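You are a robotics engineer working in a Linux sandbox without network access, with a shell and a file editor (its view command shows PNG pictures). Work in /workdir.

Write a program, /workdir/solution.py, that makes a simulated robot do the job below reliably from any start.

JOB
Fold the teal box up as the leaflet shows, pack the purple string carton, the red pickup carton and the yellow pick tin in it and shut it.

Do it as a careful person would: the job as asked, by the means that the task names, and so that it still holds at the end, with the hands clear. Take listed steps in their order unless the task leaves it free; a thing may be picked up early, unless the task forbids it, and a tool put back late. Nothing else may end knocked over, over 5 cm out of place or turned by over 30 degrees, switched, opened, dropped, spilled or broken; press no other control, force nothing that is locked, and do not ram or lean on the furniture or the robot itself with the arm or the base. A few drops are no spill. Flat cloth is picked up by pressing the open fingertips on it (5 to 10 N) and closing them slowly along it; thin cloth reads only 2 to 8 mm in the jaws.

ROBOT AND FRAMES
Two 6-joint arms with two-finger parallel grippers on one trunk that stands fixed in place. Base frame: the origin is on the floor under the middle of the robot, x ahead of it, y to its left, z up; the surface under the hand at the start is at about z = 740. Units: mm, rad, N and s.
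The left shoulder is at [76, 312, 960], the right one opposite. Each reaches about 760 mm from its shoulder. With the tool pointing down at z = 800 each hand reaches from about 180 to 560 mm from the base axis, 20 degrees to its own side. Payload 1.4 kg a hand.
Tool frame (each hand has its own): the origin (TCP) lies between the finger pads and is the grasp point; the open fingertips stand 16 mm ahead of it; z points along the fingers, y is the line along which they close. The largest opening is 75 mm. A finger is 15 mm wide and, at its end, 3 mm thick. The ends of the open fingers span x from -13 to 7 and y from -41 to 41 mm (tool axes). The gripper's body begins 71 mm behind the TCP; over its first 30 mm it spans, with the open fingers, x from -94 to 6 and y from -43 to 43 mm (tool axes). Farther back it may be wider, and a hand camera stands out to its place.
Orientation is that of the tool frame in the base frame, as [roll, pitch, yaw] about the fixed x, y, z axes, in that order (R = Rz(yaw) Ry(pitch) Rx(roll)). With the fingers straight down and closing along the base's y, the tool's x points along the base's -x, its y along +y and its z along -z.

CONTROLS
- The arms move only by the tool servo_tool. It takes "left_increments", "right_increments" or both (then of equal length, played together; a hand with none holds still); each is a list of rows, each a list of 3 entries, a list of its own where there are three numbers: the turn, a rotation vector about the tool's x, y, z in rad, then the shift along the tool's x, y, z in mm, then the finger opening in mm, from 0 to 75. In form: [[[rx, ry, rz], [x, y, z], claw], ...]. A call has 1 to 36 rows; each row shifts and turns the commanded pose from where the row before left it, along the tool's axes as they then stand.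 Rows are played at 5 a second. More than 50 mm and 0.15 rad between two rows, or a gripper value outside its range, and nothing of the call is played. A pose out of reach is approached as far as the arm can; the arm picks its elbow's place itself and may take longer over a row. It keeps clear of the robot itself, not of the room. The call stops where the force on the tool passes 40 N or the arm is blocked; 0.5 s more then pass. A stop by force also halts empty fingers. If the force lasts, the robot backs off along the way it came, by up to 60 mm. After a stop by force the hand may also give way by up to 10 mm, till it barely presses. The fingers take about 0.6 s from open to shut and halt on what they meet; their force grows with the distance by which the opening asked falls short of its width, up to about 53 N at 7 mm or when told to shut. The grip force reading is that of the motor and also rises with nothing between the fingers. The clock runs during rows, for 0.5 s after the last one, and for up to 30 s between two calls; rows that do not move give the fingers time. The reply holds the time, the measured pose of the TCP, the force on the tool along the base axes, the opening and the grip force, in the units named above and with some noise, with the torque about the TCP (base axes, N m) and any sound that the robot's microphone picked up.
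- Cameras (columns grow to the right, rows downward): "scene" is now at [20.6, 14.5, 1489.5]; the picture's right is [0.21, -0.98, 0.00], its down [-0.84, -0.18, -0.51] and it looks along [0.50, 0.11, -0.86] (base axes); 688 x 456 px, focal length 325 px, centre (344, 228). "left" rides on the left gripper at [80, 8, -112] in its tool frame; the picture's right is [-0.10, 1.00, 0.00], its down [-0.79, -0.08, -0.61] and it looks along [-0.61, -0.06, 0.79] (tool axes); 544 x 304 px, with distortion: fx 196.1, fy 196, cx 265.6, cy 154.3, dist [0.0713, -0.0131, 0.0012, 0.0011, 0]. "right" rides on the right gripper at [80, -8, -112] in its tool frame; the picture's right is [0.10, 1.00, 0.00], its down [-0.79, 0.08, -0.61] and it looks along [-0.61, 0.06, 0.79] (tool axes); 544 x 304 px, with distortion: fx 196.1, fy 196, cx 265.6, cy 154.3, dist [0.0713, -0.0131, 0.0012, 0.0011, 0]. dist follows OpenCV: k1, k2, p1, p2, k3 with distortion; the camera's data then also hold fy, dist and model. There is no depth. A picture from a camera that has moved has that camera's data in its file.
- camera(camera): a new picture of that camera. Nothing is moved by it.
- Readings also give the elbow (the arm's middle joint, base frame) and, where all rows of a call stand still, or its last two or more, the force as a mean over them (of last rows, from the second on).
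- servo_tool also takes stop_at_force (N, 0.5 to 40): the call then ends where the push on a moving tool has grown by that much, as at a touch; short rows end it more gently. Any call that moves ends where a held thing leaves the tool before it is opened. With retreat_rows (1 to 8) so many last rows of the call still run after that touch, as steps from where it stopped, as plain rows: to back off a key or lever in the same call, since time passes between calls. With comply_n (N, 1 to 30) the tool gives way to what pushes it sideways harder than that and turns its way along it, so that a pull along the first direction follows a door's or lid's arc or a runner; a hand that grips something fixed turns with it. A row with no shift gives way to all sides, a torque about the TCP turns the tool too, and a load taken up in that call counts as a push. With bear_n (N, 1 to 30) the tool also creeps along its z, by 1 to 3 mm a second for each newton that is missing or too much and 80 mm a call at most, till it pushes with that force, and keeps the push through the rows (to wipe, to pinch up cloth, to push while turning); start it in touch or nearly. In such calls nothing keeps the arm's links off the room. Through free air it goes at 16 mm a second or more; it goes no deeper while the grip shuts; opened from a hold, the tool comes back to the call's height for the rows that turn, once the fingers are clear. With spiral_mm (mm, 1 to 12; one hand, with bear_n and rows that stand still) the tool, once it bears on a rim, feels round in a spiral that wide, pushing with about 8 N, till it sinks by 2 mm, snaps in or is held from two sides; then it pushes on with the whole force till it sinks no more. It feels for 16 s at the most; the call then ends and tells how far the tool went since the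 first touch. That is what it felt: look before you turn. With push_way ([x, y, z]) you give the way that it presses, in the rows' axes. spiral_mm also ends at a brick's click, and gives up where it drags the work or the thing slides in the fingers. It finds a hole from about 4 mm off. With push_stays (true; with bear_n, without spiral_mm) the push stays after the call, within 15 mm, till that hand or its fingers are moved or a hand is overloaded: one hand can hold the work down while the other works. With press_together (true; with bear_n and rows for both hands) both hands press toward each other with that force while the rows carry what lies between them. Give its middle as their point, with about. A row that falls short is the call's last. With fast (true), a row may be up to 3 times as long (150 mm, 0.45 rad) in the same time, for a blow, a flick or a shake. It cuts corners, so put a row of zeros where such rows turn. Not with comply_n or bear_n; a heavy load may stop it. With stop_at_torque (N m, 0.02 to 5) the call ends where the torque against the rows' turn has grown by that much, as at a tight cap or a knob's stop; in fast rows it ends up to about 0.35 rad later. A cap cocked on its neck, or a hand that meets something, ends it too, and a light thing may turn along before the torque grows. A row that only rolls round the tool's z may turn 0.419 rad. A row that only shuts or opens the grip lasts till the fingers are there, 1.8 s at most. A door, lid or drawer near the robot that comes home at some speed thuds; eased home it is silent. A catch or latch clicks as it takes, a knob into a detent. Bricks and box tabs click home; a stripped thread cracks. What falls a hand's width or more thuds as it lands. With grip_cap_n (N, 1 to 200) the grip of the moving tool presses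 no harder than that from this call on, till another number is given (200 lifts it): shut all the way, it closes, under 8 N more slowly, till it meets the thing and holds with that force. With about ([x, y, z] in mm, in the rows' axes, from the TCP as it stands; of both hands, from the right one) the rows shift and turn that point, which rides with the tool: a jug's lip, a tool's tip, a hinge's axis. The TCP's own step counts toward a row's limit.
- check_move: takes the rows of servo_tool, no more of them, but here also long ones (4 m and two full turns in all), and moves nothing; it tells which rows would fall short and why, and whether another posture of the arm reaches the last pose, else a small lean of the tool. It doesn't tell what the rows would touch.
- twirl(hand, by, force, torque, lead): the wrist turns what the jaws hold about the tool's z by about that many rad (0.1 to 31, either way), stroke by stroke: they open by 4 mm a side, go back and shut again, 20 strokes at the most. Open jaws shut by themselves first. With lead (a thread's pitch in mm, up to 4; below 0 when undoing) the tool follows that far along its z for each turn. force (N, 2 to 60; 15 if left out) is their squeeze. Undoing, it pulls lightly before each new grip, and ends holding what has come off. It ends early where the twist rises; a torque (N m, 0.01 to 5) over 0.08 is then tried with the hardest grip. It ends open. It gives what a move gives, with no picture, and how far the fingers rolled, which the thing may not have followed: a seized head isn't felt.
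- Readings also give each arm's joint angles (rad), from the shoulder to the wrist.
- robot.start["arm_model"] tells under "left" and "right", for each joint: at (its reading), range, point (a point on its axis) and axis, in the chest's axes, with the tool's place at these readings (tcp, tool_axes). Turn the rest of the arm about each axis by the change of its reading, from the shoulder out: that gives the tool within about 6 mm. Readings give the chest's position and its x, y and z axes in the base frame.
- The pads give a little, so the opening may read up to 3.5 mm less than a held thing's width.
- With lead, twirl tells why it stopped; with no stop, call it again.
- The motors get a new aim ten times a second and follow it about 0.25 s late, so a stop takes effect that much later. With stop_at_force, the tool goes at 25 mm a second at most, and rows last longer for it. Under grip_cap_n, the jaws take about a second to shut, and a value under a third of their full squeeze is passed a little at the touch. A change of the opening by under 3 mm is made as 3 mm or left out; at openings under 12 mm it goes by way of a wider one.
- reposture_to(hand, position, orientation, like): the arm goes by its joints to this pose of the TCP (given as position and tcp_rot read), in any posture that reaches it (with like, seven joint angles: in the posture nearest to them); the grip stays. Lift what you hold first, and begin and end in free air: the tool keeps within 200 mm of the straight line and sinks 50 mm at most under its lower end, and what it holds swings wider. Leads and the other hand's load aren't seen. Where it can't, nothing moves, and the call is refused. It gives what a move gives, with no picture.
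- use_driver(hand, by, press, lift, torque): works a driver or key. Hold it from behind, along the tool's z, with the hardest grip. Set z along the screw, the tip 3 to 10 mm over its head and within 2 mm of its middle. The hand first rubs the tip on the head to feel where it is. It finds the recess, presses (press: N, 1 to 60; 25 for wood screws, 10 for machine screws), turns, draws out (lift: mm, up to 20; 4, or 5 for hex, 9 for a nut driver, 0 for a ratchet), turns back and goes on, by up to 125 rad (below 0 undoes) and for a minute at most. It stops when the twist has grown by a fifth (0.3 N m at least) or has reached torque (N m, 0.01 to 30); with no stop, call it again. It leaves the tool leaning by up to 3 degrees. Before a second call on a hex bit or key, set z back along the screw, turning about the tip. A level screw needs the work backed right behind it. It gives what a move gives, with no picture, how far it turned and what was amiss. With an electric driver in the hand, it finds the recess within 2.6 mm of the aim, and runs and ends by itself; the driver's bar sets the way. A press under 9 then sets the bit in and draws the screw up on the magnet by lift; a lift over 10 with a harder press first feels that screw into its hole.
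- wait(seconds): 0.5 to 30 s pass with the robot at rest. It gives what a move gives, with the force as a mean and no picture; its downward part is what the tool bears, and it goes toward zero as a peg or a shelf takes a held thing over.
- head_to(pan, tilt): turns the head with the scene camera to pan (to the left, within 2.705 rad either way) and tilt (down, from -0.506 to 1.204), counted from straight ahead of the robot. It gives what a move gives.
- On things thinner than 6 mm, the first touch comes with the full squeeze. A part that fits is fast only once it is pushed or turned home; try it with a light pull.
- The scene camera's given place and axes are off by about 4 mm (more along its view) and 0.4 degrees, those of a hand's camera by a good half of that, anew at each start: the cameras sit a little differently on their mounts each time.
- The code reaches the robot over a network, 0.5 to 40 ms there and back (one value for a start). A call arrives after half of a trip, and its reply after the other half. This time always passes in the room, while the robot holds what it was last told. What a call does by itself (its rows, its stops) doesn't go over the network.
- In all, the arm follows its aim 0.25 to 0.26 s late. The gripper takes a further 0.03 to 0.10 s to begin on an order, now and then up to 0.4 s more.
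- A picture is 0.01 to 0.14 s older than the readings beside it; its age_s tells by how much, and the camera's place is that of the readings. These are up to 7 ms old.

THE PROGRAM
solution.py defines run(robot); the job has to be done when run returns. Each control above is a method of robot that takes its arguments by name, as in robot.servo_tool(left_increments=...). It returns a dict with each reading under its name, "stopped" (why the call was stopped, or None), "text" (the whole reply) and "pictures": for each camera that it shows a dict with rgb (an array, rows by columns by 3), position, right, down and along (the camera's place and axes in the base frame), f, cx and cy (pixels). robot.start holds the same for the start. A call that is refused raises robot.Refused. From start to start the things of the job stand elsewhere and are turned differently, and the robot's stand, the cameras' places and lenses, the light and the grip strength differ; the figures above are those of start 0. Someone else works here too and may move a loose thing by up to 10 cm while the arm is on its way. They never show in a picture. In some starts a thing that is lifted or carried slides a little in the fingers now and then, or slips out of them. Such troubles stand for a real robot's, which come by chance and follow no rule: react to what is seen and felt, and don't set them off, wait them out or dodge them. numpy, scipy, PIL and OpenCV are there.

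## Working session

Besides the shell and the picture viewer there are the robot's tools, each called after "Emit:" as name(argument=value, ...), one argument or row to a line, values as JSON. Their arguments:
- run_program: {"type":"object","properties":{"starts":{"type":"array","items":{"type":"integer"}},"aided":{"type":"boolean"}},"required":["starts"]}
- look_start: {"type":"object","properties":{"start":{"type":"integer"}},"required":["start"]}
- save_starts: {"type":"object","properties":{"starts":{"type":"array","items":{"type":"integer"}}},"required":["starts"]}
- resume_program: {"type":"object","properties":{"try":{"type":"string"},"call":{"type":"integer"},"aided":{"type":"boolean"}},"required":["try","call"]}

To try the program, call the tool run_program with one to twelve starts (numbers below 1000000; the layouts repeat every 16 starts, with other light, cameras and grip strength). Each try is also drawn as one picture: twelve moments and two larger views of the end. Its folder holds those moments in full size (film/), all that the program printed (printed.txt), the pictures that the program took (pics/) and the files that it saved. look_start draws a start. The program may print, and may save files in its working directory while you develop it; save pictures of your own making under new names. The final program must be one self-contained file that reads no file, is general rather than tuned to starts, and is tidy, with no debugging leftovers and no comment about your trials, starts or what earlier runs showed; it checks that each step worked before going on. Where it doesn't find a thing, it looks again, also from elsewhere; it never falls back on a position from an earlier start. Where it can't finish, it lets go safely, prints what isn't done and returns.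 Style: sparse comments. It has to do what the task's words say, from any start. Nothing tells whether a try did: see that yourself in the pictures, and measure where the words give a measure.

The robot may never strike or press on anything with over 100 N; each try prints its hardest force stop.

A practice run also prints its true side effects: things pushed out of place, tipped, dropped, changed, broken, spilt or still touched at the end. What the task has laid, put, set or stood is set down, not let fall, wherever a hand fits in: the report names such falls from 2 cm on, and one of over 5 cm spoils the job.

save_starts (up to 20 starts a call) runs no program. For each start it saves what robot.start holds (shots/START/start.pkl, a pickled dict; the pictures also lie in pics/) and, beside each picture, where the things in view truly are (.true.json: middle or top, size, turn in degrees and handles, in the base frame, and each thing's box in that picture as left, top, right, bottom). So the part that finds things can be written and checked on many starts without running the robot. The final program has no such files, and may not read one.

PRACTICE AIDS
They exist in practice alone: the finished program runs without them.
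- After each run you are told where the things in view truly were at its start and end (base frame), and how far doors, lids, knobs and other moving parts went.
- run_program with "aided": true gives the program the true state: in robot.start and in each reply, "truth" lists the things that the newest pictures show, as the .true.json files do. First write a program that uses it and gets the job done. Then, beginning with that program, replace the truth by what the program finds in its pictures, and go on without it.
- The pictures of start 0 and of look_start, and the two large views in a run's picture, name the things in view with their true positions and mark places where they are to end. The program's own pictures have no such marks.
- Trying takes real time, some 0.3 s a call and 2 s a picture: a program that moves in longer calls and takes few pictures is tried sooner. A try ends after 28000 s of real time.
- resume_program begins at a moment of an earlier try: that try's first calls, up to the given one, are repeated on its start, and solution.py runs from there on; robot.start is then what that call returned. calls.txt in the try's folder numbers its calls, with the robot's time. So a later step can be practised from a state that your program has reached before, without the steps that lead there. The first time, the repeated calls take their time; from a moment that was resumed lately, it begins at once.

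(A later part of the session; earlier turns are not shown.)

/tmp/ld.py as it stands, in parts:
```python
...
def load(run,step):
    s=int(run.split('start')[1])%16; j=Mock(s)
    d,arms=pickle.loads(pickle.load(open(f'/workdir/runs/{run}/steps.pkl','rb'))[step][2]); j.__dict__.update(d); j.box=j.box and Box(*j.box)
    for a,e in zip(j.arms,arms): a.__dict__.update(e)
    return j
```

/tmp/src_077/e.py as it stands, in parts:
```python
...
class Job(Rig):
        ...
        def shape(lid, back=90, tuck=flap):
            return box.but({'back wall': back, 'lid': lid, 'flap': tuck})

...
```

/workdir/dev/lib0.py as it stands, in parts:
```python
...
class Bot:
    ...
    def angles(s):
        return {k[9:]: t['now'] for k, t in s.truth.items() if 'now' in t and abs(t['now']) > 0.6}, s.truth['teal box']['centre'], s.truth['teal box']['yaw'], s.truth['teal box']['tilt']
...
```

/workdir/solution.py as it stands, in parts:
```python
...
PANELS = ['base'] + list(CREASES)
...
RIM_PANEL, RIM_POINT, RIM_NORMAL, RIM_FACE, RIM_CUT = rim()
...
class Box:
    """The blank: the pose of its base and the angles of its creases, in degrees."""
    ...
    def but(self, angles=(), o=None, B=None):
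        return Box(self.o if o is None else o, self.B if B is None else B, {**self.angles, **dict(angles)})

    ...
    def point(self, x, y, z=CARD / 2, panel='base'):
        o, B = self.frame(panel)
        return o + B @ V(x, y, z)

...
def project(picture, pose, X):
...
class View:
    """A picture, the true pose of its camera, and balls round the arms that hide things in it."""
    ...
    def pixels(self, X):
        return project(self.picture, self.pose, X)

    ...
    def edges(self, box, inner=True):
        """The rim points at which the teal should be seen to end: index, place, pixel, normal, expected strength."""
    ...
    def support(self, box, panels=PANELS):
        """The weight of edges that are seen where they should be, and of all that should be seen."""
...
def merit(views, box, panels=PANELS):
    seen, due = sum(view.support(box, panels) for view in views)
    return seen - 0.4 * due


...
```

```bash
cd /workdir; sed -n '761,910p' src/e.py; for s in 6 1 14 7 13; do echo "=== $s"; sed -n '/STEP 25/,$p' runs/079_start$s/log.txt | grep -A1 -E "^ +[0-9]+ (shut|press_lid|begin) l" | grep -v "^--" | sed -E 's/T\[\[.*iw=[0-9]+//; s/fwg.*//' | awk '/shut l|press_lid|begin l/{printf "\n%s", $0; next} /bw=/{printf " %s", $0}' | tr -s ' ' | grep -vE "\[ ?-2[0-9]" | head -9; done
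```

```text
    def shut_options(self, box):
        left, right = self.arms
        start, low, flap = (box.angles[k] for k in ('back wall', 'lid', 'flap'))
        # A lid that has been down before is pushed near its crease, or its wings land on the ears.
        r, force, held = (283, 0, 90) if low < 28 else (168, 4, max(start, 105 - low))
        buffer = left.pushing(poke(box, 'front wall', -25, 116, -90, 42, 0), box.B @ V(0, -0.6 * force, 0))
        for azimuth in (50, 62, 40):
            def lifting(back, lid, r, elevation, off=2, force=0):
                pose = poke(box.but({'back wall': back, 'lid': lid}), 'lid', -20, -r, azimuth, elevation, off)
                return right.pushing(pose, box.B @ V(0, 1, -0.3) * force)
            over = [lifting(90, low + (62 - low) * t, r + (243 - r) * t, 25 + 22 * t, force=force * (1 - t)) for t in np.linspace(0, 1, 5)]
            yield 0.001 * abs(azimuth - 50), [
                {right: [lifting(start, low, r + 67, 20, 20), lifting(start, low, r - 3, 20, 16)]},
                {right: [lifting(start + (held - start) * t, low, r, 20 + 5 * t) for t in np.linspace(0, 1, 7)]},
                {left: [on_wall(box, -25, 30, 30)]},
                {left: [on_wall(box, -25, 74, 30), altered(buffer, up=50, back=45, opening=30), altered(buffer, back=25), buffer]},
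                {right: over}, {left: [altered(buffer, up=30, back=60)]},
                {left: [altered(cradle(box, 60, flap, slack=8), back=45), cradle(box, 62, flap, slack=5), cradle(box, 66, flap + 5)]},
                {right: [altered(over[-1], back=50), altered(backstop(box), back=70), backstop(box)]},
                self.tucking(box, 0), {right: [backstop(box), altered(backstop(box), back=60)]}]

    def tucking(self, box, extra):
        """Bend the flap in while the lid is still high, and keep it so till its edge is down behind the wall."""
        way = ((63, box.angles['flap'] + 3, 31, 0), (64, 90, 32, 3), (65, 110, 32, 5.5), (71, 109, 32, 5.5),
               (76, 106, 32, 5.5), (80, 101, 24, 4), (85, 95, 12, 1.5))
        return {self.left: [self.left.pushing(cradle(box, lid, flap, 48, r), box.B @ V(0, -force * (1 + extra), (60 - lid) / 10))
                            for lid, flap, r, force in way],
                self.right: [self.right.pushing(backstop(box), box.B @ V(0, 0.7 * force * (1 + extra), 0)) for *_, force in way]}

    def shut(self):
        left, right = self.arms
        if self.box.angles['back wall'] + self.box.angles['lid'] < 168:
            self.box = self.box.but({'flap': 68})
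            plan = self.arrange((425, -130, -3), self.shut_options, self.hold_wall(left, -25, 30))
            reach, lift, release, brace, over, away, touch, back_up, _, leave = plan
            self.begin(reach)
            self.expect({'back wall': (0, 89, 93), 'lid': (6, 90, 96)})
            self.go(lift)
            self.holding = None
            self.go(release, rest=3)
            self.go(brace)
            self.go(over, step=20)
            self.go(away, rest=0)
            self.box = self.box.but({'lid': 60})
            self.begin(touch, rest=2)
            self.go(back_up, rest=2)
            for extra in (0, 0.35, 0.7):
                self.go(self.tucking(self.box, extra), rest=2, step=6)
                if tip_of(left.pose, -1)[2] < TABLE + 78:
                    break
            else:
                raise Setback('the flap has not gone in')
            self.box = self.box.but({'lid': 90, 'flap': 88})
            self.go({left: [altered(self.on_lid(), up=7)]}, rest=0, step=5)
            self.press_lid()
            self.go(leave, rest=0)
        else:
            self.travel(left, altered(self.on_lid(), up=50))
            self.press_lid()
        for arm in self.arms:
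            self.park(arm)
        self.expect({'back wall': (0, 89, 93), 'lid': (6, 90, 96)})
        view, place = self.look()[0], self.box.place
        require(self.box.angles['back wall'] + self.box.angles['lid'] > 175, 'the lid stands ajar')
        require(all(find_item(view, name, around(place, 110)) is None for name in ITEMS), 'the lid does not cover the items')

    def on_lid(self):
        """One fingertip on the shut lid and one on the front wall, which keeps the lid from sinking in."""
        return tip(self.box.point(10, 88, 56.3), from_front(self.box, 88), 46, 1)

    def press_lid(self):
        left, home = self.left, self.on_lid()
        self.go({left: [left.pushing(home, V(0, 0, -force)) for force in (2, 6 + 2 * self.setbacks_here)]}, rest=5, step=5)
        self.go({left: [home, altered(home, up=50)]}, rest=0, step=15)

    # ------------------------------------------------------------ the whole job

    def steps(self):
        yield 'find the box', self.survey
        yield 'calibrate the right arm', partial(self.calibrate, self.right, 6)
        yield 'lay the blank out', self.lay_out
        yield 'calibrate the right arm', partial(self.calibrate, self.right, 3)
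        yield 'calibrate the left arm', partial(self.calibrate, self.left, 8)
        yield 'take hold of the blank', self.take_hold
        for side in ('near side', 'far side'):
            yield f'raise the {side}', partial(self.raise_side, side)
            yield f'set the {side} upright', partial(self.set_side, side)
        for ear in ('near front ear', 'far front ear', 'far back ear', 'near back ear'):
            yield f'fold the {ear} in', partial(self.fold_ear, ear)
        yield 'fold the front wall', self.fold_front_wall
        yield 'lock the front wall', self.lock_front_wall
        yield 'bend the back wall', self.break_back_wall
        yield 'raise the back wall', self.raise_back_wall
        for wing in ('far wing', 'near wing'):
            yield f'fold the {wing} in', partial(self.fold_wing, wing)
        yield 'fold the flap in', self.fold_flap
        yield 'set the box ready', self.set_for_packing
        for name in ITEMS:
            yield f'pack the {name}', partial(self.pack, name)
        yield 'shut the lid', self.shut

    def recover(self):
        """Put back what is carried, take the hands off, but for a sound hold on the box, and look afresh."""
        way_back, self.way_back = self.way_back, None
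        if way_back and self.left.width > 30:
            self.go({self.left: [altered(self.left.pose, up=way_back[0][0][2] + 10 - self.left.pose[0][2], opening=0)] + way_back}, rest=2, step=20)
        for arm in (self.right, self.left):
            if not arm.parked and (arm is self.right or not self.holding or arm.width < 0.9 or arm.astray):
                self.let_go(arm)
            if arm is self.right or not self.holding:
                self.park(arm)
        if self.box:
            if self.holding == 'inner wall':
                self.look_aloft()
                self.go({self.left: [self.hold_blank()(self.box.level(), 6)]}, rest=2, step=12)
            self.box = self.box.level()
            self.look()

    def attempt(self, step):
        """Try a step a few times; return what went wrong last, or None."""
        trouble = None
        for self.setbacks_here in range(5):
            try:
                if trouble:
                    self.recover()
                return step()
            except (Setback, self.robot.Refused) as setback:
                trouble = str(setback)
                self.setbacks += 1
        return trouble


def around(place, radius):
    return place[0] - radius, place[0] + radius, place[1] - radius, place[1] + radius


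def within(box, place):
    return bool((abs((V(*place[:2], TABLE) - box.o) @ box.B)[:2] < (100, 90)).all())


def run(robot):
    job = Job(robot)
    steps = list(job.steps())
    for k, (_, step) in enumerate(steps):
        trouble = job.attempt(step)
        if trouble:
            job.holding = None
            job.attempt(job.recover)
            print(f'Stopped, because {trouble}. Not done:', '; '.join(what for what, _ in steps[k:]))
            return
=== 6

 849 begin l [ 7.4 62.2 113.9] err [-2.5 0.8 1.3] F [ 4.7 -3.1 1.8] w 40.6
 857 shut l [ 7.6 45.1 78.1] err [ 4. -7.2 23.4] F [-2.6 3.8 4.1] w 51.7
 864 shut l [ 2.5 27.4 88.9] err [ -0.4 -20.9 33.2] F [-3.7 3.1 5.2] w 52.0
 872 shut l [ 3.6 -5.5 112.7] err [ 0.9 -48.9 55.6] F [-1. -1.4 8.3] w 51.4
 917 begin l [ 12.6 59.6 113.8] err [ 2.5 -1.7 1.2] F [ 2.6 -2.1 0.3] w 41.0
 925 shut l [ 6.7 33.8 85.6] err [ 3.1 -17.8 30.5] F [-2.1 3.6 6. ] w 51.9
 932 shut l [ 5.4 25. 91.4] err [ 2.2 -23.2 35.2] F [-3.1 3.7 6.9] w 51.5
 941 shut l [ 6.9 6.6 102.1] err [ 3.7 -38.1 44.7] F [-0.9 -2.7 10. ] w 50.2
=== 1

 789 begin l [ 8. 64.8 111.7] err [-1.9 3.3 -1.1] F [ 2.9 -2.6 1.4] w 40.9
 797 shut l [ 6.5 39.7 82.8] err [ 2.7 -12. 28.5] F [0.5 0.8 7.1] w 51.8
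 805 shut l [ 2.6 26.6 90.4] err [ -0.6 -21.6 35.1] F [-3.4 2.8 7.4] w 52.1
 813 shut l [ 3.5 -9.5 114.4] err [ -0.3 -52.8 58.7] F [-2.5 0. 7.7] w 51.1
 856 shut l [-30.8 101.3 29.5] err [-3.5 14.1 -1.2] F [-2.6 0.6 1.7] w 0.0 bw=62 lid=40 flap=79 
 859 shut l [-30.3 142.8 96.3] err [-3.6 10.1 -3.4] F [ 2.7 -0.5 -2.3] w 0.0 bw=90 lid=61 flap=79 
 864 begin l [ 8.4 70.1 107.6] err [-1.4 7.8 -5.4] F [ 1.9 -3.3 0.4] w 40.9
 872 shut l [ 6.1 53. 72.3] err [ 2.5 0.1 17.6] F [-0.3 1.9 5.6] w 52.1
=== 14

 829 begin l [ 5.7 64. 110. ] err [-4.3 2.3 -2.6] F [-8.5 6.6 -0.6] w 40.8
 838 shut l [ 7.7 46.7 73.9] err [ 4.3 -5.7 18.8] F [-3.1 4.8 3.4] w 51.3
 845 shut l [ 5.7 31.9 75. ] err [ 2.6 -17.3 18.8] F [-3. 0.2 3.4] w 52.1
 853 shut l [ 2.8 25.6 73.8] err [ 0.3 -20.7 16.6] F [-4.6 1.2 3.4] w 49.7
 902 begin l [ 9.1 63.9 107.2] err [-0.8 2.3 -5.4] F [-5. 3.2 -1. ] w 40.5
 910 shut l [ 6.3 55. 60.2] err [2.5 1.6 5. ] F [0.4 1.7 3.2] w 51.0
 911 shut l [ 9.3 62.6 64.4] err [-0.6 -2.3 0.3] F [ 5.6 -4.2 0.1] w 45.1 bw=88 lid=90 flap=89 
 914 press_lid l [ 9. 64.1 59.3] err [ 16.5 -13.4 32.8] F [-1.7 1.7 9.1] w 45.1 bw=88 lid=91 flap=88 
=== 7

 885 begin l [ 6.9 63.3 109.2] err [-3. 1.7 -3.5] F [ 4.1 -1.9 0.9] w 40.6
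 893 shut l [ 8. 50.3 67.2] err [ 4.3 -2.6 12.8] F [-1.9 3.1 2.8] w 51.4
 894 shut l [ 8.9 48.6 83.5] err [ -1. -14.9 20.1] F [1.3 1.1 3.9] w 48.2 bw=87 lid=79 flap=111 
 898 press_lid l [ 8. 50.5 73.1] err [ 11.1 -22.2 41.8] F [-2.2 2. 10.1] w 49.0 bw=87 lid=84 flap=107 
 900 press_lid l [ 9. 64. 103.1] err [-0.9 -1.1 -3.9] F [ 3.6 -2.5 0.5] w 46.1 bw=87 lid=80 flap=92 
 942 begin l [ 9.7 59.7 110. ] err [-0.3 -1.7 -2.6] F [ 3.5 -2.4 0.4] w 40.5
 950 shut l [ 7.5 52. 64.1] err [ 3.8 -1.1 9.6] F [-3.2 3.3 2.1] w 51.2
 951 shut l [10. 58.4 68.7] err [-0. -6.2 4.8] F [ 3.9 -3.7 0.7] w 46.1 bw=89 lid=86 flap=93 
=== 13

 834 begin l [ 8.4 63.3 108.9] err [-1.5 1.7 -3.8] F [ 3.1 -2. 1.1] w 40.6
 842 shut l [ 4.6 48.5 67.9] err [ 1.1 -4.1 13.1] F [-0.6 1.6 3.7] w 51.9
 844 shut l [ 6.3 46.2 84.8] err [ -3.4 -16.8 21.1] F [ 4.7 -3.9 5.7] w 48.8 bw=86 lid=78 flap=115 
 847 press_lid l [ 5.3 48.5 73.9] err [ 8.2 -23.8 41.9] F [-1.5 2.8 10.9] w 49.9 bw=87 lid=82 flap=110 
 848 press_lid l [ 5.5 64.2 100.6] err [-4.1 -0.8 -6.5] F [ 7.1 -6.8 -1.5] w 46.0 bw=86 lid=80 flap=92 
 865 begin l [-14.8 79.2 57.9] err [ 9.6 -7.8 27.9] F [-2.2 2.2 9.2] w 33.9
 881 begin l [-15.7 79.5 56.1] err [ 8.8 -7.5 26.1] F [-1.2 2.6 8.1] w 33.9
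 897 begin l [-18.8 80.9 55.6] err [ 5.8 -6.2 25.6] F [-1.5 1.7 7.4] w 33.9
```

```bash
cd /workdir; cat > /tmp/crops.py <<'E'
import sys, pickle, cv2, numpy as np
sys.path.insert(0,'/workdir')
import solution as S
run, ids = sys.argv[1], [int(a) for a in sys.argv[2].split(',')]
R = int(sys.argv[3]) if len(sys.argv) > 3 else 75
shots = pickle.load(open(f'/workdir/runs/{run}/shots.pkl','rb'))
out=[]
for i in ids:
    s=shots[i]; im=cv2.imdecode(s['pic']['rgb'],1)[...,::-1]
    u=S.project(s['pic'], s['pose'], (s['box'][0]+s['box'][1]@np.array([0,float(sys.argv[4]) if len(sys.argv)>4 else 0,50]))[None])[0].astype(int)
    p=np.pad(im,((200,200),(200,200),(0,0)))
    c=p[200+u[1]-R:200+u[1]+R,200+u[0]-R:200+u[0]+R]
    c=cv2.resize(c,(450,450),interpolation=cv2.INTER_CUBIC); cv2.putText(c,'%d %.0fs'%(i,s['clock']),(5,18),0,0.6,(0,0,255),2); out.append(c)
while len(out)%3 and len(out)>3: out.append(out[0]*0)
cv2.imwrite('/tmp/crops.png',np.vstack([np.hstack(out[i:i+3]) for i in range(0,len(out),3)]))
E
python3 /tmp/crops.py 079_start10 89,90,91,92,93,94 65 20; sed -n '/^class Arm/,$p' src/a.py
```

```text
class Arm:
    """Kinematics of one arm, and a model of how its true pose differs from its readings."""

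    LIMITS = np.array([[-2.583, 3.019], [-1.536, 2.059], [0.035, 3.054], [-1.536, 1.536], [0.035, 3.107], [-2.059, 2.059]])
    # joint offsets (deg), shoulder turn (deg) and shift, camera shift and turn (deg), sag of the joints (deg)
    PRIOR = V(0, 0, 0, 0, 0, 0, 0, -1, 0, 0, 0, 0, 0, 0, 0, 0, 0, 0, 0, .5, -.5, 2, 1.7, 0)
    SPREAD = V(1.2, 1.2, 1.2, 1.2, 1.6, 1.6, .5, .5, .7, 7, 7, 5, 1.6, 1.6, 2, .3, .3, .3, .01, .5, .5, .7, .7, .3)
    STIFFNESS = V(80, 80, 80, 22, 12, 12) * 1000

    def __init__(self, name, start):
        self.name = name
        s = self.side = 1 if name == 'left' else -1
        self.points = np.array([[60, 300 * s, 919], [80, 300 * s, 960], [80, 300 * s, 1224], [20, 300 * s, 1469],
                                [20, 300 * s, 1543], [20, 300 * s, 1543]], float)
        self.axes = np.array([[0, 0, -s], [0, 1, 0], [0, 1, 0], [0, 1, 0], [-s, 0, 0], [0, 1, 0]], float)
        self.tcp0 = V(64, 133.7 * s, 1543)
        self.tool0 = np.array([[1, 0, 0], [0, 0, -s], [0, s, 0]], float)
        self.rest = V(250, 520 * s, 1000), Rz(45 * s) @ Ry(-25) @ DOWN, 0
        self.par, self.sights = self.PRIOR.copy(), []
        self.update(start)
        self.aim = self.read
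        self.grip, self.astray = self.width, False
        c, C = camera_pose(start['pictures'][name])
        p, R = self.read
        self.mount = R.T @ (c - p), R.T @ C

    def update(self, reply):
        n = self.name
        self.read = V(*reply[n + '_position']), Rotation.from_euler('xyz', reply[n + '_tcp_rot']).as_matrix()
        self.width, self.angles = reply[n + '_width'], reply[n + '_joint angles']

    def forward(self, q):
        R, t, points, axes = np.eye(3), np.zeros(3), [], []
        for point, axis, angle in zip(self.points, self.axes, q):
            points.append(R @ point + t)
            axes.append(R @ axis)
            Q = rot(axis * angle)
            t, R = t + R @ (point - Q @ point), R @ Q
        return R @ self.tcp0 + t, R @ self.tool0, np.array(points), np.array(axes)

    def joints(self, p, R):
        """Joint angles for a pose, and the margin left to the limits (negative: out of reach)."""
        s = self.side
        w = p - 166.3 * R[:, 2] - 44 * R[:, 0] - V(60, 300 * s, 960)
        a = np.arctan2(w[1], w[0])
        M = rot([0, 0, -a]) @ R @ self.tool0.T
        pitch = np.arctan2(-s * M[0, 1], -s * M[2, 1])
        r, z = np.hypot(w[0], w[1]) - 20 - 74 * np.sin(pitch), w[2] - 74 * np.cos(pitch)
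        upper, fore, d = 264, np.hypot(60, 245), np.hypot(r, z)
        e = np.arccos(np.clip((d * d - upper ** 2 - fore ** 2) / (2 * upper * fore), -1, 1))
        q2 = np.arctan2(r, z) - np.arctan2(fore * np.sin(e), upper + fore * np.cos(e))
        q3 = e + np.arctan2(60, 245)
        q = V(-s * a, q2, q3, (pitch - q2 - q3 + np.pi) % (2 * np.pi) - np.pi,
              np.arccos(np.clip(M[1, 1], -1, 1)), np.arctan2(-s * M[1, 0], s * M[1, 2]))
        return q, min((q - self.LIMITS[:, 0]).min(), (self.LIMITS[:, 1] - q).min(), (upper + fore - d) / 100)

    def posture(self, p, R):
        q = self.joints(p, R)[0]
        p0, R0, points, axes = self.forward(q)
        load = np.einsum('ij,ij->i', axes, np.cross(p0 - 60 * R0[:, 2] - points, [0, 0, -1])) / 400
        return q, load, p - p0

    def truly(self, posture, par):
        q, load, rest = posture
        p, R = self.forward(q + np.radians(par[:6] + par[18:] * load))[:2]
        Q, o = rot(np.radians(par[6:9])), self.points[0]
        return o + Q @ (p + rest - o) + par[9:12], Q @ R

    def true_of(self, p, R):
        return self.truly(self.posture(p, R), self.par)

    def read_of(self, p, R, rounds=3):
        a, A = p, R
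        for _ in range(rounds):
            t, T = self.true_of(a, A)
            a, A = a + p - t, R @ T.T @ A
        return a, A

    def posture_of(self, picture):
        c, C = camera_pose(picture)
        R = C @ self.mount[1].T
        return self.posture(c - R @ self.mount[0], R)

    def eye(self, posture, par):
        p, R = self.truly(posture, par)
        return p + R @ (self.mount[0] + par[12:15]), R @ rot(np.radians(par[15:18])) @ self.mount[1]

    def learn(self, sights):
        """Fit the model to sights: (posture, measured pose of the hand's camera, weight matrix)."""
        def misfit(x):
            eyes = [self.eye(sight[0], self.PRIOR + x * self.SPREAD) for sight in sights]
            return np.concatenate([W @ np.r_[e - c, np.degrees(unrot(E @ C.T))] for (e, E), (_, (c, C), W) in zip(eyes, sights)] + [x])
        self.sights = sights
        self.par = self.PRIOR + self.SPREAD * least_squares(misfit, (self.par - self.PRIOR) / self.SPREAD, loss='soft_l1', f_scale=2, ftol=1e-4).x

    @property
    def pose(self):
        return *self.true_of(*self.read), self.width

    @property
    def goal(self):
        return *self.true_of(*self.aim), self.grip

    @property
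    def parked(self):
        return np.linalg.norm(self.goal[0] - self.rest[0]) < 45

    def pushing(self, pose, force, finger=0):
        """The aim at which the soft arm comes to rest at this pose while it pushes with this force."""
        q = self.joints(*pose[:2])[0]
        p0, R0, points, axes = self.forward(q)
        p1, R1 = self.forward(q + np.cross(axes, tip_of(pose, finger) - points) @ force / self.STIFFNESS)[:2]
        return pose[0] + p1 - p0, R1 @ R0.T @ pose[1], pose[2]

    def body(self, q, opening):
        """Balls round the hand and forearm, the wrist last; and how far the arm is from the trunk."""
        p, R, points, _ = self.forward(q)
        h = opening / 2
        jaw = [(-70, 22, -85, 26), (-18, 22, -85, 26), (-12, h + 10, -40, 18), (-50, h + 12, -50, 16), (-3, h + 4, -12, 11), (0, h, 9, 7)]
        hand = np.array([(-44, 0, -125, 30), (80, 8 * self.side, -112, 24), (30, 0, -112, 20)] + jaw + [(x, -y, z, r) for x, y, z, r in jaw], float)
        hand[:, :3] = p + hand[:, :3] @ R.T
        balls = np.vstack([hand, dots(np.linspace(points[2], points[3], 5), 40), dots(points[4:5], 40)])
        jaw = [(-44, 25, -80, 26), (0, h, 5, 0), (-55, h + 8, -45, 12)]
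        core = np.array([(-44, 0, -125, 16), (80, 8 * self.side, -112, 26)] + jaw + [(x, -y, z, r) for x, y, z, r in jaw], float)
        core[:, :3] = p + core[:, :3] @ R.T
        mast = distance(abs(points[3:5, :2] + (500, 0)) - (500, 120)).min() - 26
        return balls, min(mast, trunk_gap(np.vstack([core, (*points[3], 23), (*points[4], 37)])))

    def shadow(self):
        """Balls round all of the arm that can hide things from a camera."""
        q = self.joints(*self.pose[:2])[0]
        _, shoulder, elbow, bend, wrist, _ = self.forward(q)[2]
        return np.vstack([self.body(q, self.width)[0] + V(0, 0, 0, 3), dots(np.linspace(shoulder, elbow, 6), 52),
                          dots(np.linspace(elbow, bend, 8), np.linspace(62, 42, 8)), dots(np.linspace(bend, 1.6 * wrist - 0.6 * bend, 4), 42)])
```

View /tmp/crops.png

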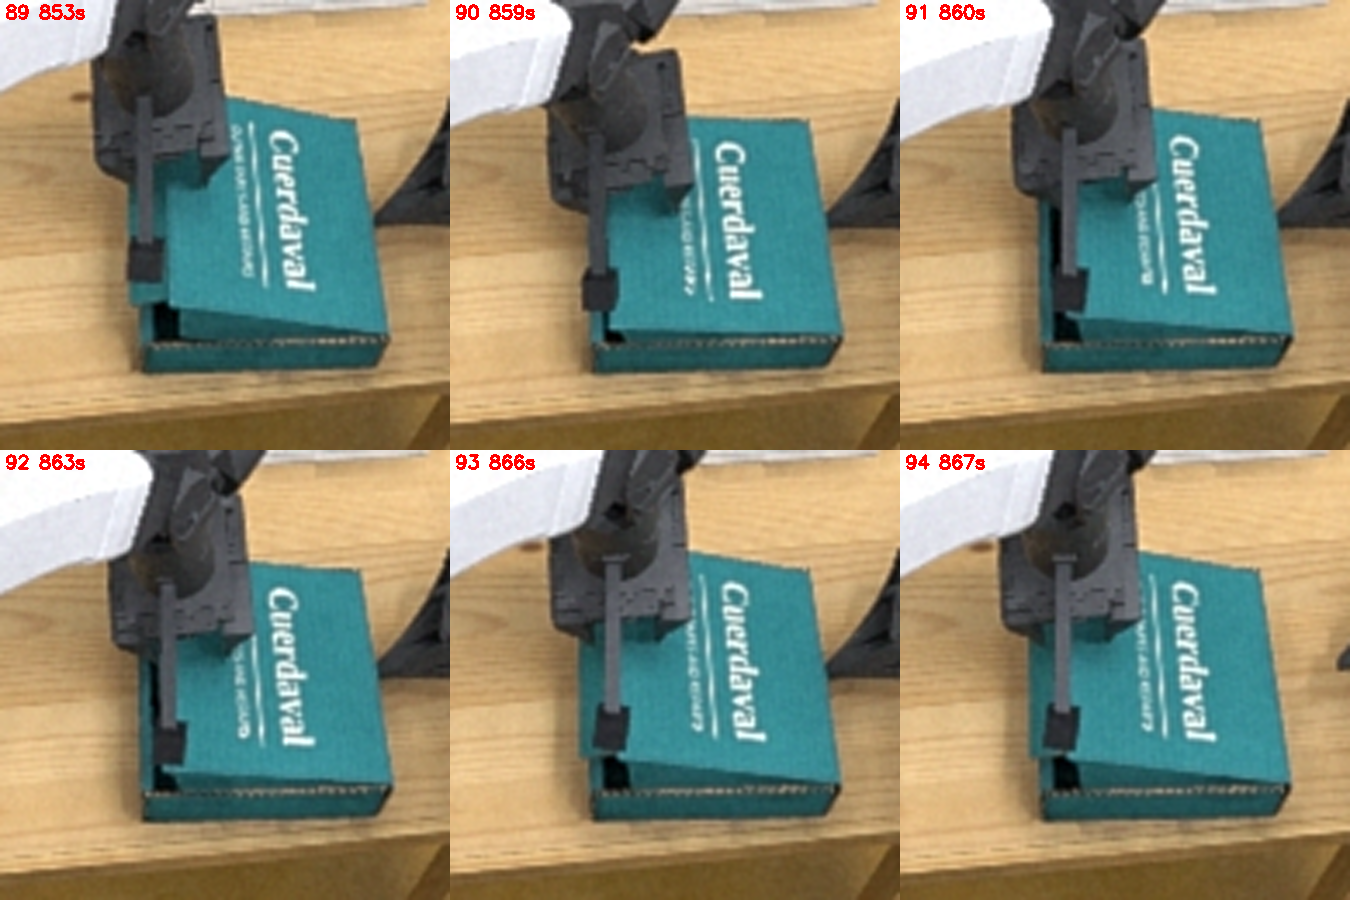

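```bash
cd /workdir; for s in 4 8 12; do echo "=== $s"; grep -B7 -A5 -m1 "SETBACK" runs/079_start$s/log.txt | cut -c1-230; done; sed -n '335,347p;437,459p;620,637p' src/e.py; sed -n '/def expect/,/^    def [a-z_]*(self.*):$/p;/def look/,/^    def find_items/p' src/d.py
```

```text
=== 4
    325 arrange l [ -7.7 182.1  17.3] err [  6.3 -14.3  28.1] F [-3.5  1.7  6.1] w 7.0
  choose arrange worth 0.15 room 0.17
    330 begin r [-107.4  129.1   38. ] err [3.7 0.8 0.3] F [-0.  -0.5  1.1] w 54.9
    331 bend r [-93.  128.1  36.4] err [ 1.9 -0.1 -2.1] F [-2.1 -0.2  0.9] w 2.1
    337 bend r [-81.6  52.1  37.1] err [ 1.3 -0.5 -2. ] F [ 4.2  1.6 -1.6] w 2.1
    347 bend r [-74.1  85.9  82.6] err [-1.4 -2.3 -1.5] F [ 0.2 -0.5 -0.7] w 39.9
  look #42 347s trust 0.78 [ 391.8 -275.6   -0.2] roll -0  | T[[ 389. -276.  742.] 0 tilt 0] fs=90 ns=86 ffe=-20 nfe=87 fbe=-20 nbe=-14 wt=9 iw=23
  SETBACK Setback('the near front ear is not folded in') ['fold_ear', 'require'] T[[ 389. -276.  742.] 0 tilt 0] fs=90 ns=86 ffe=-20 nfe=87 fbe=-20 nbe=-14 wt=9 iw=23
  RECOVER
    349 let_go r [-74.6  84.4  83.8] err [-0.5 -0.2  0.2] F [ 0.1  0.7 -0.8] w 61.9
    350 let_go r [-86.8  82.9 155.7] err [ 0.5 -1.9 -1.5] F [ 0.1 -1.2 -2.7] w 61.9
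  look #44 354s trust 0.83 [ 392.  -277.7   -0.3] roll -0  | T[[ 389. -276.  742.] 0 tilt 0] fs=90 ns=86 ffe=-20 nfe=87 fbe=-20 nbe=-14 wt=8 iw=23
    356 recover l [ -9.3 182.5  17.7] err [  6.3 -14.1  28.2] F [-3.7  3.2  5.2] w 7.0
=== 8
  look #51 447s trust 0.82 [ 400.2 -228.9   -0.3] roll -0  | T[[ 403. -220.  742.] 0 tilt 0] fs=86 ns=87 ffe=86 nfe=87 fbe=86 nbe=-13 wt=9 iw=39
  choose arrange worth 0.20 room 0.20
    452 begin r [-110.9 -129.    36.8] err [ 1.1 -0.7 -0.8] F [-0.2  0.2  1.4] w 55.2
    454 bend r [ -95.8 -127.7   36.9] err [-1.   0.5 -1.6] F [-0.1 -0.2  0.5] w 2.0
    460 bend r [-81.8 -51.5  37.8] err [ 1.1  1.2 -1.4] F [2.1 1.2 0.1] w 2.2
    470 bend r [-68.4 -86.4  80.6] err [-3.5  1.9 -4.6] F [ 0.2  0.3 -2.1] w 40.0
  look #52 470s trust 0.68 [ 399.5 -227.2   -0.3] roll -0 nbe=3 | T[[ 402. -220.  741.] 0 tilt 0] fs=86 ns=86 ffe=86 nfe=87 fbe=86 nbe=87 wt=8 iw=40
  SETBACK Setback('the near back ear is not folded in') ['fold_ear', 'require'] T[[ 402. -220.  741.] 0 tilt 0] fs=86 ns=86 ffe=86 nfe=87 fbe=86 nbe=87 wt=8 iw=40
  RECOVER
    472 let_go r [-68.8 -87.6  79.1] err [-1.1  0.5 -2.4] F [ 2.4 -0.7 -0.3] w 62.0
    473 let_go r [-71.8 -87.  152.4] err [-1.3  1.  -4. ] F [-1.3 -1.  -1.8] w 62.0
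  look #54 476s trust 0.78 [ 399.  -227.9   -0.4] roll -0  | T[[ 402. -220.  741.] 0 tilt 0] fs=86 ns=86 ffe=86 nfe=87 fbe=86 nbe=87 wt=8 iw=40
    478 recover l [ -5.9 175.5  27.6] err [  3.4 -12.2  26.8] F [-3.4  1.8  5.3] w 2.2
=== 12
  look #58 612s trust 0.77 [ 450.8 -135.2  -55.1] roll -0  | T[[ 452. -138.  741.] -55 tilt 0] fs=90 ns=90 ffe=90 nfe=90 fbe=87 nbe=87 fw=90 wt=85 iw=95 bw=39 lid=16 fwg=91
  choose arrange worth 0.20 room 0.20
    621 begin r [-130.1 -209.2  144. ] err [-0.9  1.6 -4. ] F [-0.7 -0.8  0.8] w 59.7
    623 bend r [-129.2 -210.2  142.7] err [-0.2  0.8 -5.3] F [-0.7  0.2  1.1] w 2.0
    629 bend r [ -67.3 -163.3  167.8] err [-0.7  2.3 -1.5] F [-0.7  2.3  2.7] w 2.0
    642 bend r [ -97.7 -197.7  202.8] err [-1.1  0.5 -6.9] F [ 0.9 -0.3 -1.1] w 39.9
  look #59 642s trust 0.74 [ 452.3 -134.4  -55.5] roll -0 nwg=48 bw=37 lid=16 | T[[ 453. -138.  741.] -55 tilt 0] fs=90 ns=90 ffe=90 nfe=90 fbe=87 nbe=87 fw=90 wt=85 iw=95 bw=37 lid=16 fwg=91 nwg=91
  SETBACK Setback('the near wing springs back too far') ['fold_wing', 'require'] T[[ 453. -138.  741.] -55 tilt 0] fs=90 ns=90 ffe=90 nfe=90 fbe=87 nbe=87 fw=90 wt=85 iw=95 bw=37 lid=16 fwg=91 nwg=91
  RECOVER
    644 let_go r [ -97.3 -199.1  200.2] err [-1.   0.9 -3.6] F [-0.5 -0.2  1.2] w 62.0
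    645 let_go r [ -97.5 -221.4  268.1] err [-1.3 -0.9 -7. ] F [ 1.3 -0.3 -3.3] w 62.0
  look #61 650s trust 0.77 [ 451.9 -134.9  -55. ] roll -0  | T[[ 453. -138.  741.] -55 tilt 0] fs=90 ns=90 ffe=90 nfe=90 fbe=87 nbe=87 fw=90 wt=85 iw=95 bw=37 lid=16 fwg=91 nwg=91
  spot [ 430. -135.  -55.] -> None 0.1s
    def bend(self, plan, seconds, angles):
        """Pinch a panel with the right hand, hold it bent beyond its angle till the crease has set, and let it back."""
        reach, pinch, fold, leave = plan
        self.begin(reach)
        self.go(pinch, rest=3)
        self.check_grip(self.right)
        self.expect(angles)
        self.go(fold, rest=2)
        self.wait(seconds)
        self.go(leave, rest=2)
        self.look('right')

    # ------------------------------------------------------------ sides and ears
    def ear_options(self, ear, box):
        right, side = self.right, ear.split()[0] + ' side'
        s, end = 1 if 'far' in ear else -1, 1 if 'front' in ear else -1
        start = max(box.angles[ear], 12)
        # At the far ears the sloping edge of the finger faces the side wall, so it has to keep off the crease.
        for r in (41, 37, 33):
            for lean in ((-14, -7, 0) if s > 0 else (0, 10, -10)):
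                def pose(angle, opening=0, back=0):
                    bent = box.but({side: 87, ear: angle})
                    return altered(on_panel(bent, ear, 142 if s > 0 else -138, end * (88.2 + r), 90 + s * (90 - end * lean), -end, opening), back=back)
                shift = pose(box.angles[ear])[0] - pose(start)[0]
                yield 0.006 * (41 - r) + 0.002 * abs(lean + 14 * (s > 0)), [
                    {right: [(p + shift, Q, w) for p, Q, w in (pose(start, 55, 45), pose(start, 55))]}, {right: [pose(start)]},
                    {right: [pose(a) for a in np.linspace(start, 150, 10)[1:]]},
                    {right: [pose(a) for a in (135, 120, 105, 90)] + [pose(90, 40), pose(90, 40, 45)]}]

    def fold_ear(self, ear):
        if self.box.angles[ear] < 70:
            carry = self.hold_blank(33 if ear == 'far front ear' else 50)
            self.bend(self.arrange((392, -230, 0), partial(self.ear_options, ear), carry), 5, {ear: (-20, 85, 105)})
            require(self.box.angles[ear] >= 70, f'the {ear} is not folded in')

    # ------------------------------------------------------------ front wall
    def wing_options(self, wing, box):
        right, s = self.right, 1 if wing == 'far wing' else -1
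        start, low = max(box.angles[wing], 8), box.angles['lid']
        for high in ((50, 36) if s > 0 else (30, 40, 20)):
            for lean in (15, 8, 0):
                def pose(angle, lid, opening=0, back=0):
                    return altered(on_panel(box.but({wing: angle, 'lid': lid}), wing, s * 129.8, -281.6, 90 + s * lean, s, opening), back=back)
                rest = max(low, 0.5 * high)
                yield 0.003 * (15 - lean), [
                    {right: [pose(start, low, 60, 45), pose(start, low, 60)]}, {right: [pose(start, low)]},
                    {right: [pose(start + (156 - start) * t, low + (high - low) * min(1, 1.5 * t)) for t in shares(10)]},
                    {right: [pose(140, high), pose(125, high), pose(106, (high + rest) / 2), pose(90, rest), pose(90, rest, 40), pose(90, rest, 40, 45)]}]

    def fold_wing(self, wing):
        plan = self.arrange((430, -135, -55), partial(self.wing_options, wing), self.hold_wall(self.left, -25, 17))
        back = self.box.angles['back wall']
        self.bend(plan, 8, {wing: (0, 90, 110), 'back wall': (back - 12, back - 1, back + 9), 'lid': (6, 21, 36)})
        require(self.box.angles[wing] > 81, f'the {wing} springs back too far')
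    def expect(self, angles):
        """angles: for each crease that has been worked, its least, likeliest and greatest angle."""
        self.box = self.box.but({crease: angle for crease, (_, angle, _) in angles.items()})
        self.doubts.update({crease: (low, high) for crease, (low, _, high) in angles.items()})

    def look(self, *cameras, lifted=False):
    def look(self, *cameras, lifted=False):
        """Measure where the box is, and the creases in doubt."""
        views = [self.view(camera) for camera in ('scene', *cameras)]
        spread = spread_of(10, 10, 5, 4, 2.5) if lifted else spread_of(8, 0.7, 0.4, 3, 2.5)
        box = locate(views, self.box, spread, self.doubts)
        shapes = [self.box] + [self.box.but({k: low + t * (high - low) for k, (low, high) in self.doubts.items()}) for t in (0.5, 0.1) if self.doubts]
        for shape, enough in zip(shapes, (0.55, 0.42, 0.42)):
            if trust(views, box) < enough and not lifted:
                found = find_box(views[0], shape, self.box.place[2] + np.arange(-60, 61, 4))
                box = max(box, locate(views, found.level(), spread, self.doubts), key=lambda b: merit(views, b))
        if trust(views, box) < 0.42:
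            raise Setback('the box cannot be made out')
        box = self.box.but({crease: box.angles[crease] for crease in self.doubts}, box.o, box.B)
        self.box = box if lifted else box.level()
        self.doubts = {}
        self.find_items(views[0])
        return views

    def find_items(self, view):
```

```bash
cd /workdir; sed -n '/^class View/,$p' src/b.py
```

```text
class View:
    """A picture, the true pose of its camera, and balls round the arms that hide things in it."""

    def __init__(self, picture, pose, balls):
        self.picture, self.pose = picture, pose
        self.rgb = picture['rgb'].astype(np.float32)
        r, g, b = np.moveaxis(cv2.GaussianBlur(self.rgb, (0, 0), 0.5), -1, 0)
        self.teal = (np.minimum(g, 1.15 * b) - r) / (np.maximum(r, g) + 20)
        self.warmth = r - 0.5 * g
        self.balls = balls[np.linalg.norm(balls[:, :3] - pose[0], axis=1) > balls[:, 3] + 5]

    def pixels(self, X):
        return project(self.picture, self.pose, X)

    def shows(self, X):
        u, way, to = self.pixels(X), X - self.pose[0], self.balls[:, :3] - self.pose[0]
        length = np.linalg.norm(way, axis=-1)[..., None]
        along = way @ to.T / length
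        hidden = ((to * to).sum(1) - along ** 2 < self.balls[:, 3] ** 2) & (along > 0) & (along < length + self.balls[:, 3])
        return ~hidden.any(-1) & (u > 3).all(-1) & (u < V(*self.teal.shape[::-1]) - 4).all(-1)

    def edges(self, box, inner=True):
        """The rim points at which the teal should be seen to end: index, place, pixel, normal, expected strength."""
        X, out, face = box.rim()
        eye = self.pose[0]
        way = X - eye
        far = np.linalg.norm(way, axis=1)
        way /= far[:, None]
        k = np.flatnonzero(((face * way).sum(1) < -0.1) & self.shows(X))
        X, out, face, way, scale = X[k], out[k], face[k], way[k], far[k] / self.picture['f']
        aside = np.cross(np.cross(out, face), way)
        aside *= (np.sign((aside * out).sum(1)) / (np.linalg.norm(aside, axis=1) + 1e-9))[:, None]
        hit = box.first_hit(eye, np.vstack([X - out, X + aside * (2 * scale + 2)[:, None]]), np.tile(RIM_PANEL[k], 2))
        before, beside = hit[:len(k)], hit[len(k):]
        cut = RIM_CUT[k] * np.clip(-(out * way).sum(1) * CARD / scale, 0, 1)
        strength = np.where(np.isinf(beside), 1, 0.6 * cut * inner) * (before > 1)
        u = self.pixels(X)
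        d = self.pixels(X + np.cross(out, face)) - u
        n = d[:, ::-1] * [1, -1] / (np.linalg.norm(d, axis=1)[:, None] + 1e-9)
        n *= np.sign(((self.pixels(X + aside) - u) * n).sum(1))[:, None]
        keep = strength > 0.25
        return k[keep], X[keep], u[keep], n[keep], strength[keep]

    def search(self, u, n, radius):
        """How far along each normal the teal ends, and how clearly."""
        s = np.arange(-radius - 2, radius + 2.1, 0.5)
        line = u[:, None] + s[:, None] * n[:, None]
        teal, warmth = np.clip(sample(self.teal, line), 0, 0.45) / 0.45, sample(self.warmth, line)
        drop = np.nan_to_num((np.maximum(teal[:, :-8], teal[:, 2:-6]) - np.minimum(teal[:, 5:-3], teal[:, 7:-1])))
        rise = np.nan_to_num(warmth[:, 5:-3] - warmth[:, 3:-5])
        rows, s = np.arange(len(u)), s[4:-4]
        k = (drop * np.sqrt(np.clip(rise, 0, None)) * np.exp(-(s / radius) ** 2)).argmax(1)
        k = np.clip(k, 1, len(s) - 2)
        a, b, c = rise[rows, k - 1], rise[rows, k], rise[rows, k + 1]
        return s[k] + 0.5 * np.clip(0.5 * (a - c) / np.minimum(a - 2 * b + c, -1e-6), -1, 1), drop[rows, k] * (b > 2)

    def support(self, box, panels=PANELS):
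        """The weight of edges that are seen where they should be, and of all that should be seen."""
        k, X, u, n, strength = self.edges(box)
        offset, drop = self.search(u, n, 2.5)
        slack = 0.9 + 1.5 * self.picture['f'] / np.linalg.norm(X - self.pose[0], axis=1)
        strength = strength * np.isin(RIM_PANEL[k], [PANELS.index(p) for p in panels])
        return V(strength @ (np.clip(drop / (0.5 * strength + 1e-9), 0, 1) * np.exp(-(offset / slack) ** 2)), strength.sum())


def merit(views, box, panels=PANELS):
    seen, due = sum(view.support(box, panels) for view in views)
    return seen - 0.4 * due


def fit(views, guess, spread, radii=(10, 7, 5, 3, 3, 2), x=None):
    """Fit the box to the edges in the views. spread: how far each of its numbers may be from the guess."""
    x = np.zeros(len(spread)) if x is None else x
    for radius in radii:
        box, parts = guess.moved(x * spread), []
        for view in views:
            k, X, u, n, strength = view.edges(box, radius < 6)
            offset, drop = view.search(u, n, radius)
            pull = np.stack([((view.pixels(X + e) - u) * n).sum(1) for e in np.eye(3)], 1)
            noise = np.sqrt(0.5 + (pull ** 2).sum(1))
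            J = np.einsum('nji,ni->nj', box.motions(X, RIM_PANEL[k]), pull) * spread
            parts.append((J / noise[:, None], offset / noise, strength * (drop > 0.3 * strength)))
        J, e, weight = map(np.concatenate, zip(*parts))
        dx = np.zeros(len(x))
        for _ in range(4):
            w = weight / (1 + ((e - J @ dx) / (0.3 * radius)) ** 2) / (1 + (0.5 * radius) ** 2)
            information = (J.T * w) @ J
            dx = np.linalg.solve(information + np.eye(len(x)), (J.T * w) @ e - x)
        x = x + dx
    return guess.moved(x * spread), x, information


def trust(views, box, panels=PANELS):
    seen, due = sum(view.support(box, panels) for view in views)
    return seen / (due + 5)


def locate(views, guess, spread, doubts=()):
    """The best of several fits; doubts gives the range through which a crease has to be tried."""
    def worth(fitted):
        return merit(views, fitted[0]) - 0.5 * fitted[1] @ fitted[1]
    starts = np.random.default_rng(0).normal(size=(6, len(spread))) * (np.arange(len(spread)) < 6)
    box = max((fit(views, guess, spread, x=x) for x in [None, *starts]), key=worth)[0]
    singles, linked = [(k,) for k in doubts], [('back wall', 'lid')] * ('back wall' in doubts and 'lid' in doubts)
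    for groups in (linked + singles, singles) if doubts else ():
        for group in groups:
            trials = [dict(zip(group, angles)) for angles in product(*(np.arange(doubts[k][0], doubts[k][1] + 1, 3.0 * len(group)) for k in group))]
            box = box.but(max(trials, key=lambda t: merit(views, box.but(t)) - 0.03 * sum(abs(t[k] - guess.angles[k]) for k in t)))
        box = fit(views, guess.but({k: box.angles[k] for k in doubts}, box.o, box.B), spread, (4, 3, 2))[0]
    return box


def spread_of(shift, rise, tilt, turn, bend):
    return np.r_[shift, shift, rise, tilt, tilt, turn, [bend] * len(CREASES)]


def corrected(pose, seen, box):
    """Where a camera truly is that, from this pose, takes the box for seen."""
    Q = box.B @ seen.B.T
    return box.o + Q @ (pose[0] - seen.o), Q @ pose[1]


def sight(view, box):
    """The true pose of a hand's camera, from its view of the flat blank, and a weight matrix for it."""
    spread = spread_of(30, 15, 4, 4, 0)
    starts = np.random.default_rng(0).normal(size=(5, len(spread))) * 0.6
    seen, _, information = max((fit([view], box, spread, (30, 20, 12, 7, 4, 3, 2, 2), x) for x in [None, *starts]), key=lambda f: merit([view], f[0]))
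    if trust([view], seen) < 0.7:
        return None
    lever = np.eye(6)
    lever[:3, 3:] = np.radians(np.cross(np.eye(3), view.pose[0] - box.o)).T
    lever *= spread[:6]
    scatter = lever @ np.linalg.inv(4 * information[:6, :6] + np.eye(6)) @ lever.T + np.diag([0.1] * 3 + [0.008] * 3)
    return corrected(view.pose, seen, box), np.linalg.cholesky(np.linalg.inv(scatter)).T
```

```bash
cd /workdir; cat > /tmp/t5.py <<'E'
import sys, pickle, cv2, numpy as np
sys.path.insert(0,'/workdir')
from solution import *
out=[]
for run, ids, crease, true in (('079_start4',(42,43),'near front ear',87),('079_start8',(52,53),'near back ear',87),('079_start12',(59,60),'near wing',91)):
    shots = pickle.load(open(f'/workdir/runs/{run}/shots.pkl','rb'))
    views=[View({**s['pic'],'rgb':cv2.imdecode(s['pic']['rgb'],1)}, s['pose'], s['balls']) for s in (shots[i] for i in ids)]
    box=Box(*shots[ids[1]+1]['box'])
    print(run, box.place, box.angles[crease])
    for v in views:
        print(' '.join('%d:%.0f/%.0f'%(a,*v.support(box.but({crease:a}),[crease])) for a in (-15,0,3,15,30,48,60,75,81,87,91,96,102)))
        print(' '.join('%d:%.0f'%(a,merit([v],box.but({crease:a}))) for a in (-15,0,3,15,30,48,60,75,81,87,91,96,102)))
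        im=np.ascontiguousarray(v.picture['rgb'][...,::-1]); k,X,u,n,st=v.edges(box.but({crease:true}))
        if im.shape[1]>600:
            c=v.pixels(box.point(-60,0 if 'ear' in crease else -130,40)[None])[0].astype(int); x0,y0=c[0]-90,c[1]-76; z=3
            im=cv2.resize(np.pad(im,((100,100),(100,100),(0,0)))[y0+100:y0+252,x0+100:x0+280],None,fx=z,fy=z,interpolation=cv2.INTER_CUBIC)
        else: x0=y0=0; z=1.5; im=cv2.resize(im,None,fx=z,fy=z)
        for p,kk in zip(u,k): cv2.circle(im,(int((p[0]-x0+.5)*z),int((p[1]-y0+.5)*z)),1,(0,0,255) if PANELS[RIM_PANEL[kk]]==crease else (0,255,255),-1)
        out.append(im)
cv2.imwrite('/tmp/crops.png',cv2.resize(np.vstack([np.hstack(out[i:i+2]) for i in (0,2,4)]),None,fx=0.9,fy=0.9))
E
python3 /tmp/t5.py
```

```text
079_start4 [ 391.8 -275.6   -0.2] 0.24414662564502443
-15:5/23 0:11/17 3:9/17 15:5/13 30:4/10 48:3/9 60:4/9 75:3/5 81:3/5 87:4/5 91:4/5 96:3/6 102:3/6
-15:40 0:47 3:49 15:47 30:47 48:48 60:48 75:49 81:49 87:50 91:50 96:49 102:48
-15:1/21 0:9/18 3:9/16 15:1/8 30:1/6 48:0/6 60:0/5 75:0/0 81:0/0 87:0/0 91:0/0 96:1/4 102:1/5
-15:64 0:72 3:77 15:74 30:74 48:74 60:74 75:76 81:76 87:76 91:76 96:76 102:76
079_start8 [ 399.5 -227.2   -0.3] 3.484954033569945
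-15:2/17 0:7/14 3:7/14 15:4/10 30:0/0 48:0/0 60:1/5 75:1/4 81:2/4 87:3/4 91:3/4 96:2/4 102:2/4
-15:51 0:58 3:61 15:59 30:59 48:59 60:58 75:59 81:60 87:61 91:61 96:60 102:59
-15:2/21 0:10/16 3:9/15 15:3/9 30:2/7 48:1/7 60:1/5 75:1/5 81:2/2 87:0/0 91:0/0 96:0/0 102:0/0
-15:41 0:52 3:55 15:51 30:51 48:50 60:51 75:52 81:54 87:53 91:53 96:53 102:53
079_start12 [ 452.3 -134.4  -55.5] 48.0
-15:1/31 0:1/31 3:1/31 15:1/30 30:2/30 48:0/0 60:0/0 75:26/36 81:27/33 87:28/33 91:28/32 96:27/30 102:25/28
-15:44 0:44 3:44 15:45 30:47 48:66 60:57 75:68 81:70 87:71 91:72 96:71 102:71
-15:0/0 0:0/0 3:0/0 15:0/0 30:0/0 48:0/0 60:0/0 75:0/0 81:0/0 87:0/0 91:0/0 96:0/0 102:0/0
-15:60 0:60 3:60 15:60 30:60 48:58 60:57 75:53 81:52 87:51 91:51 96:52 102:55
```

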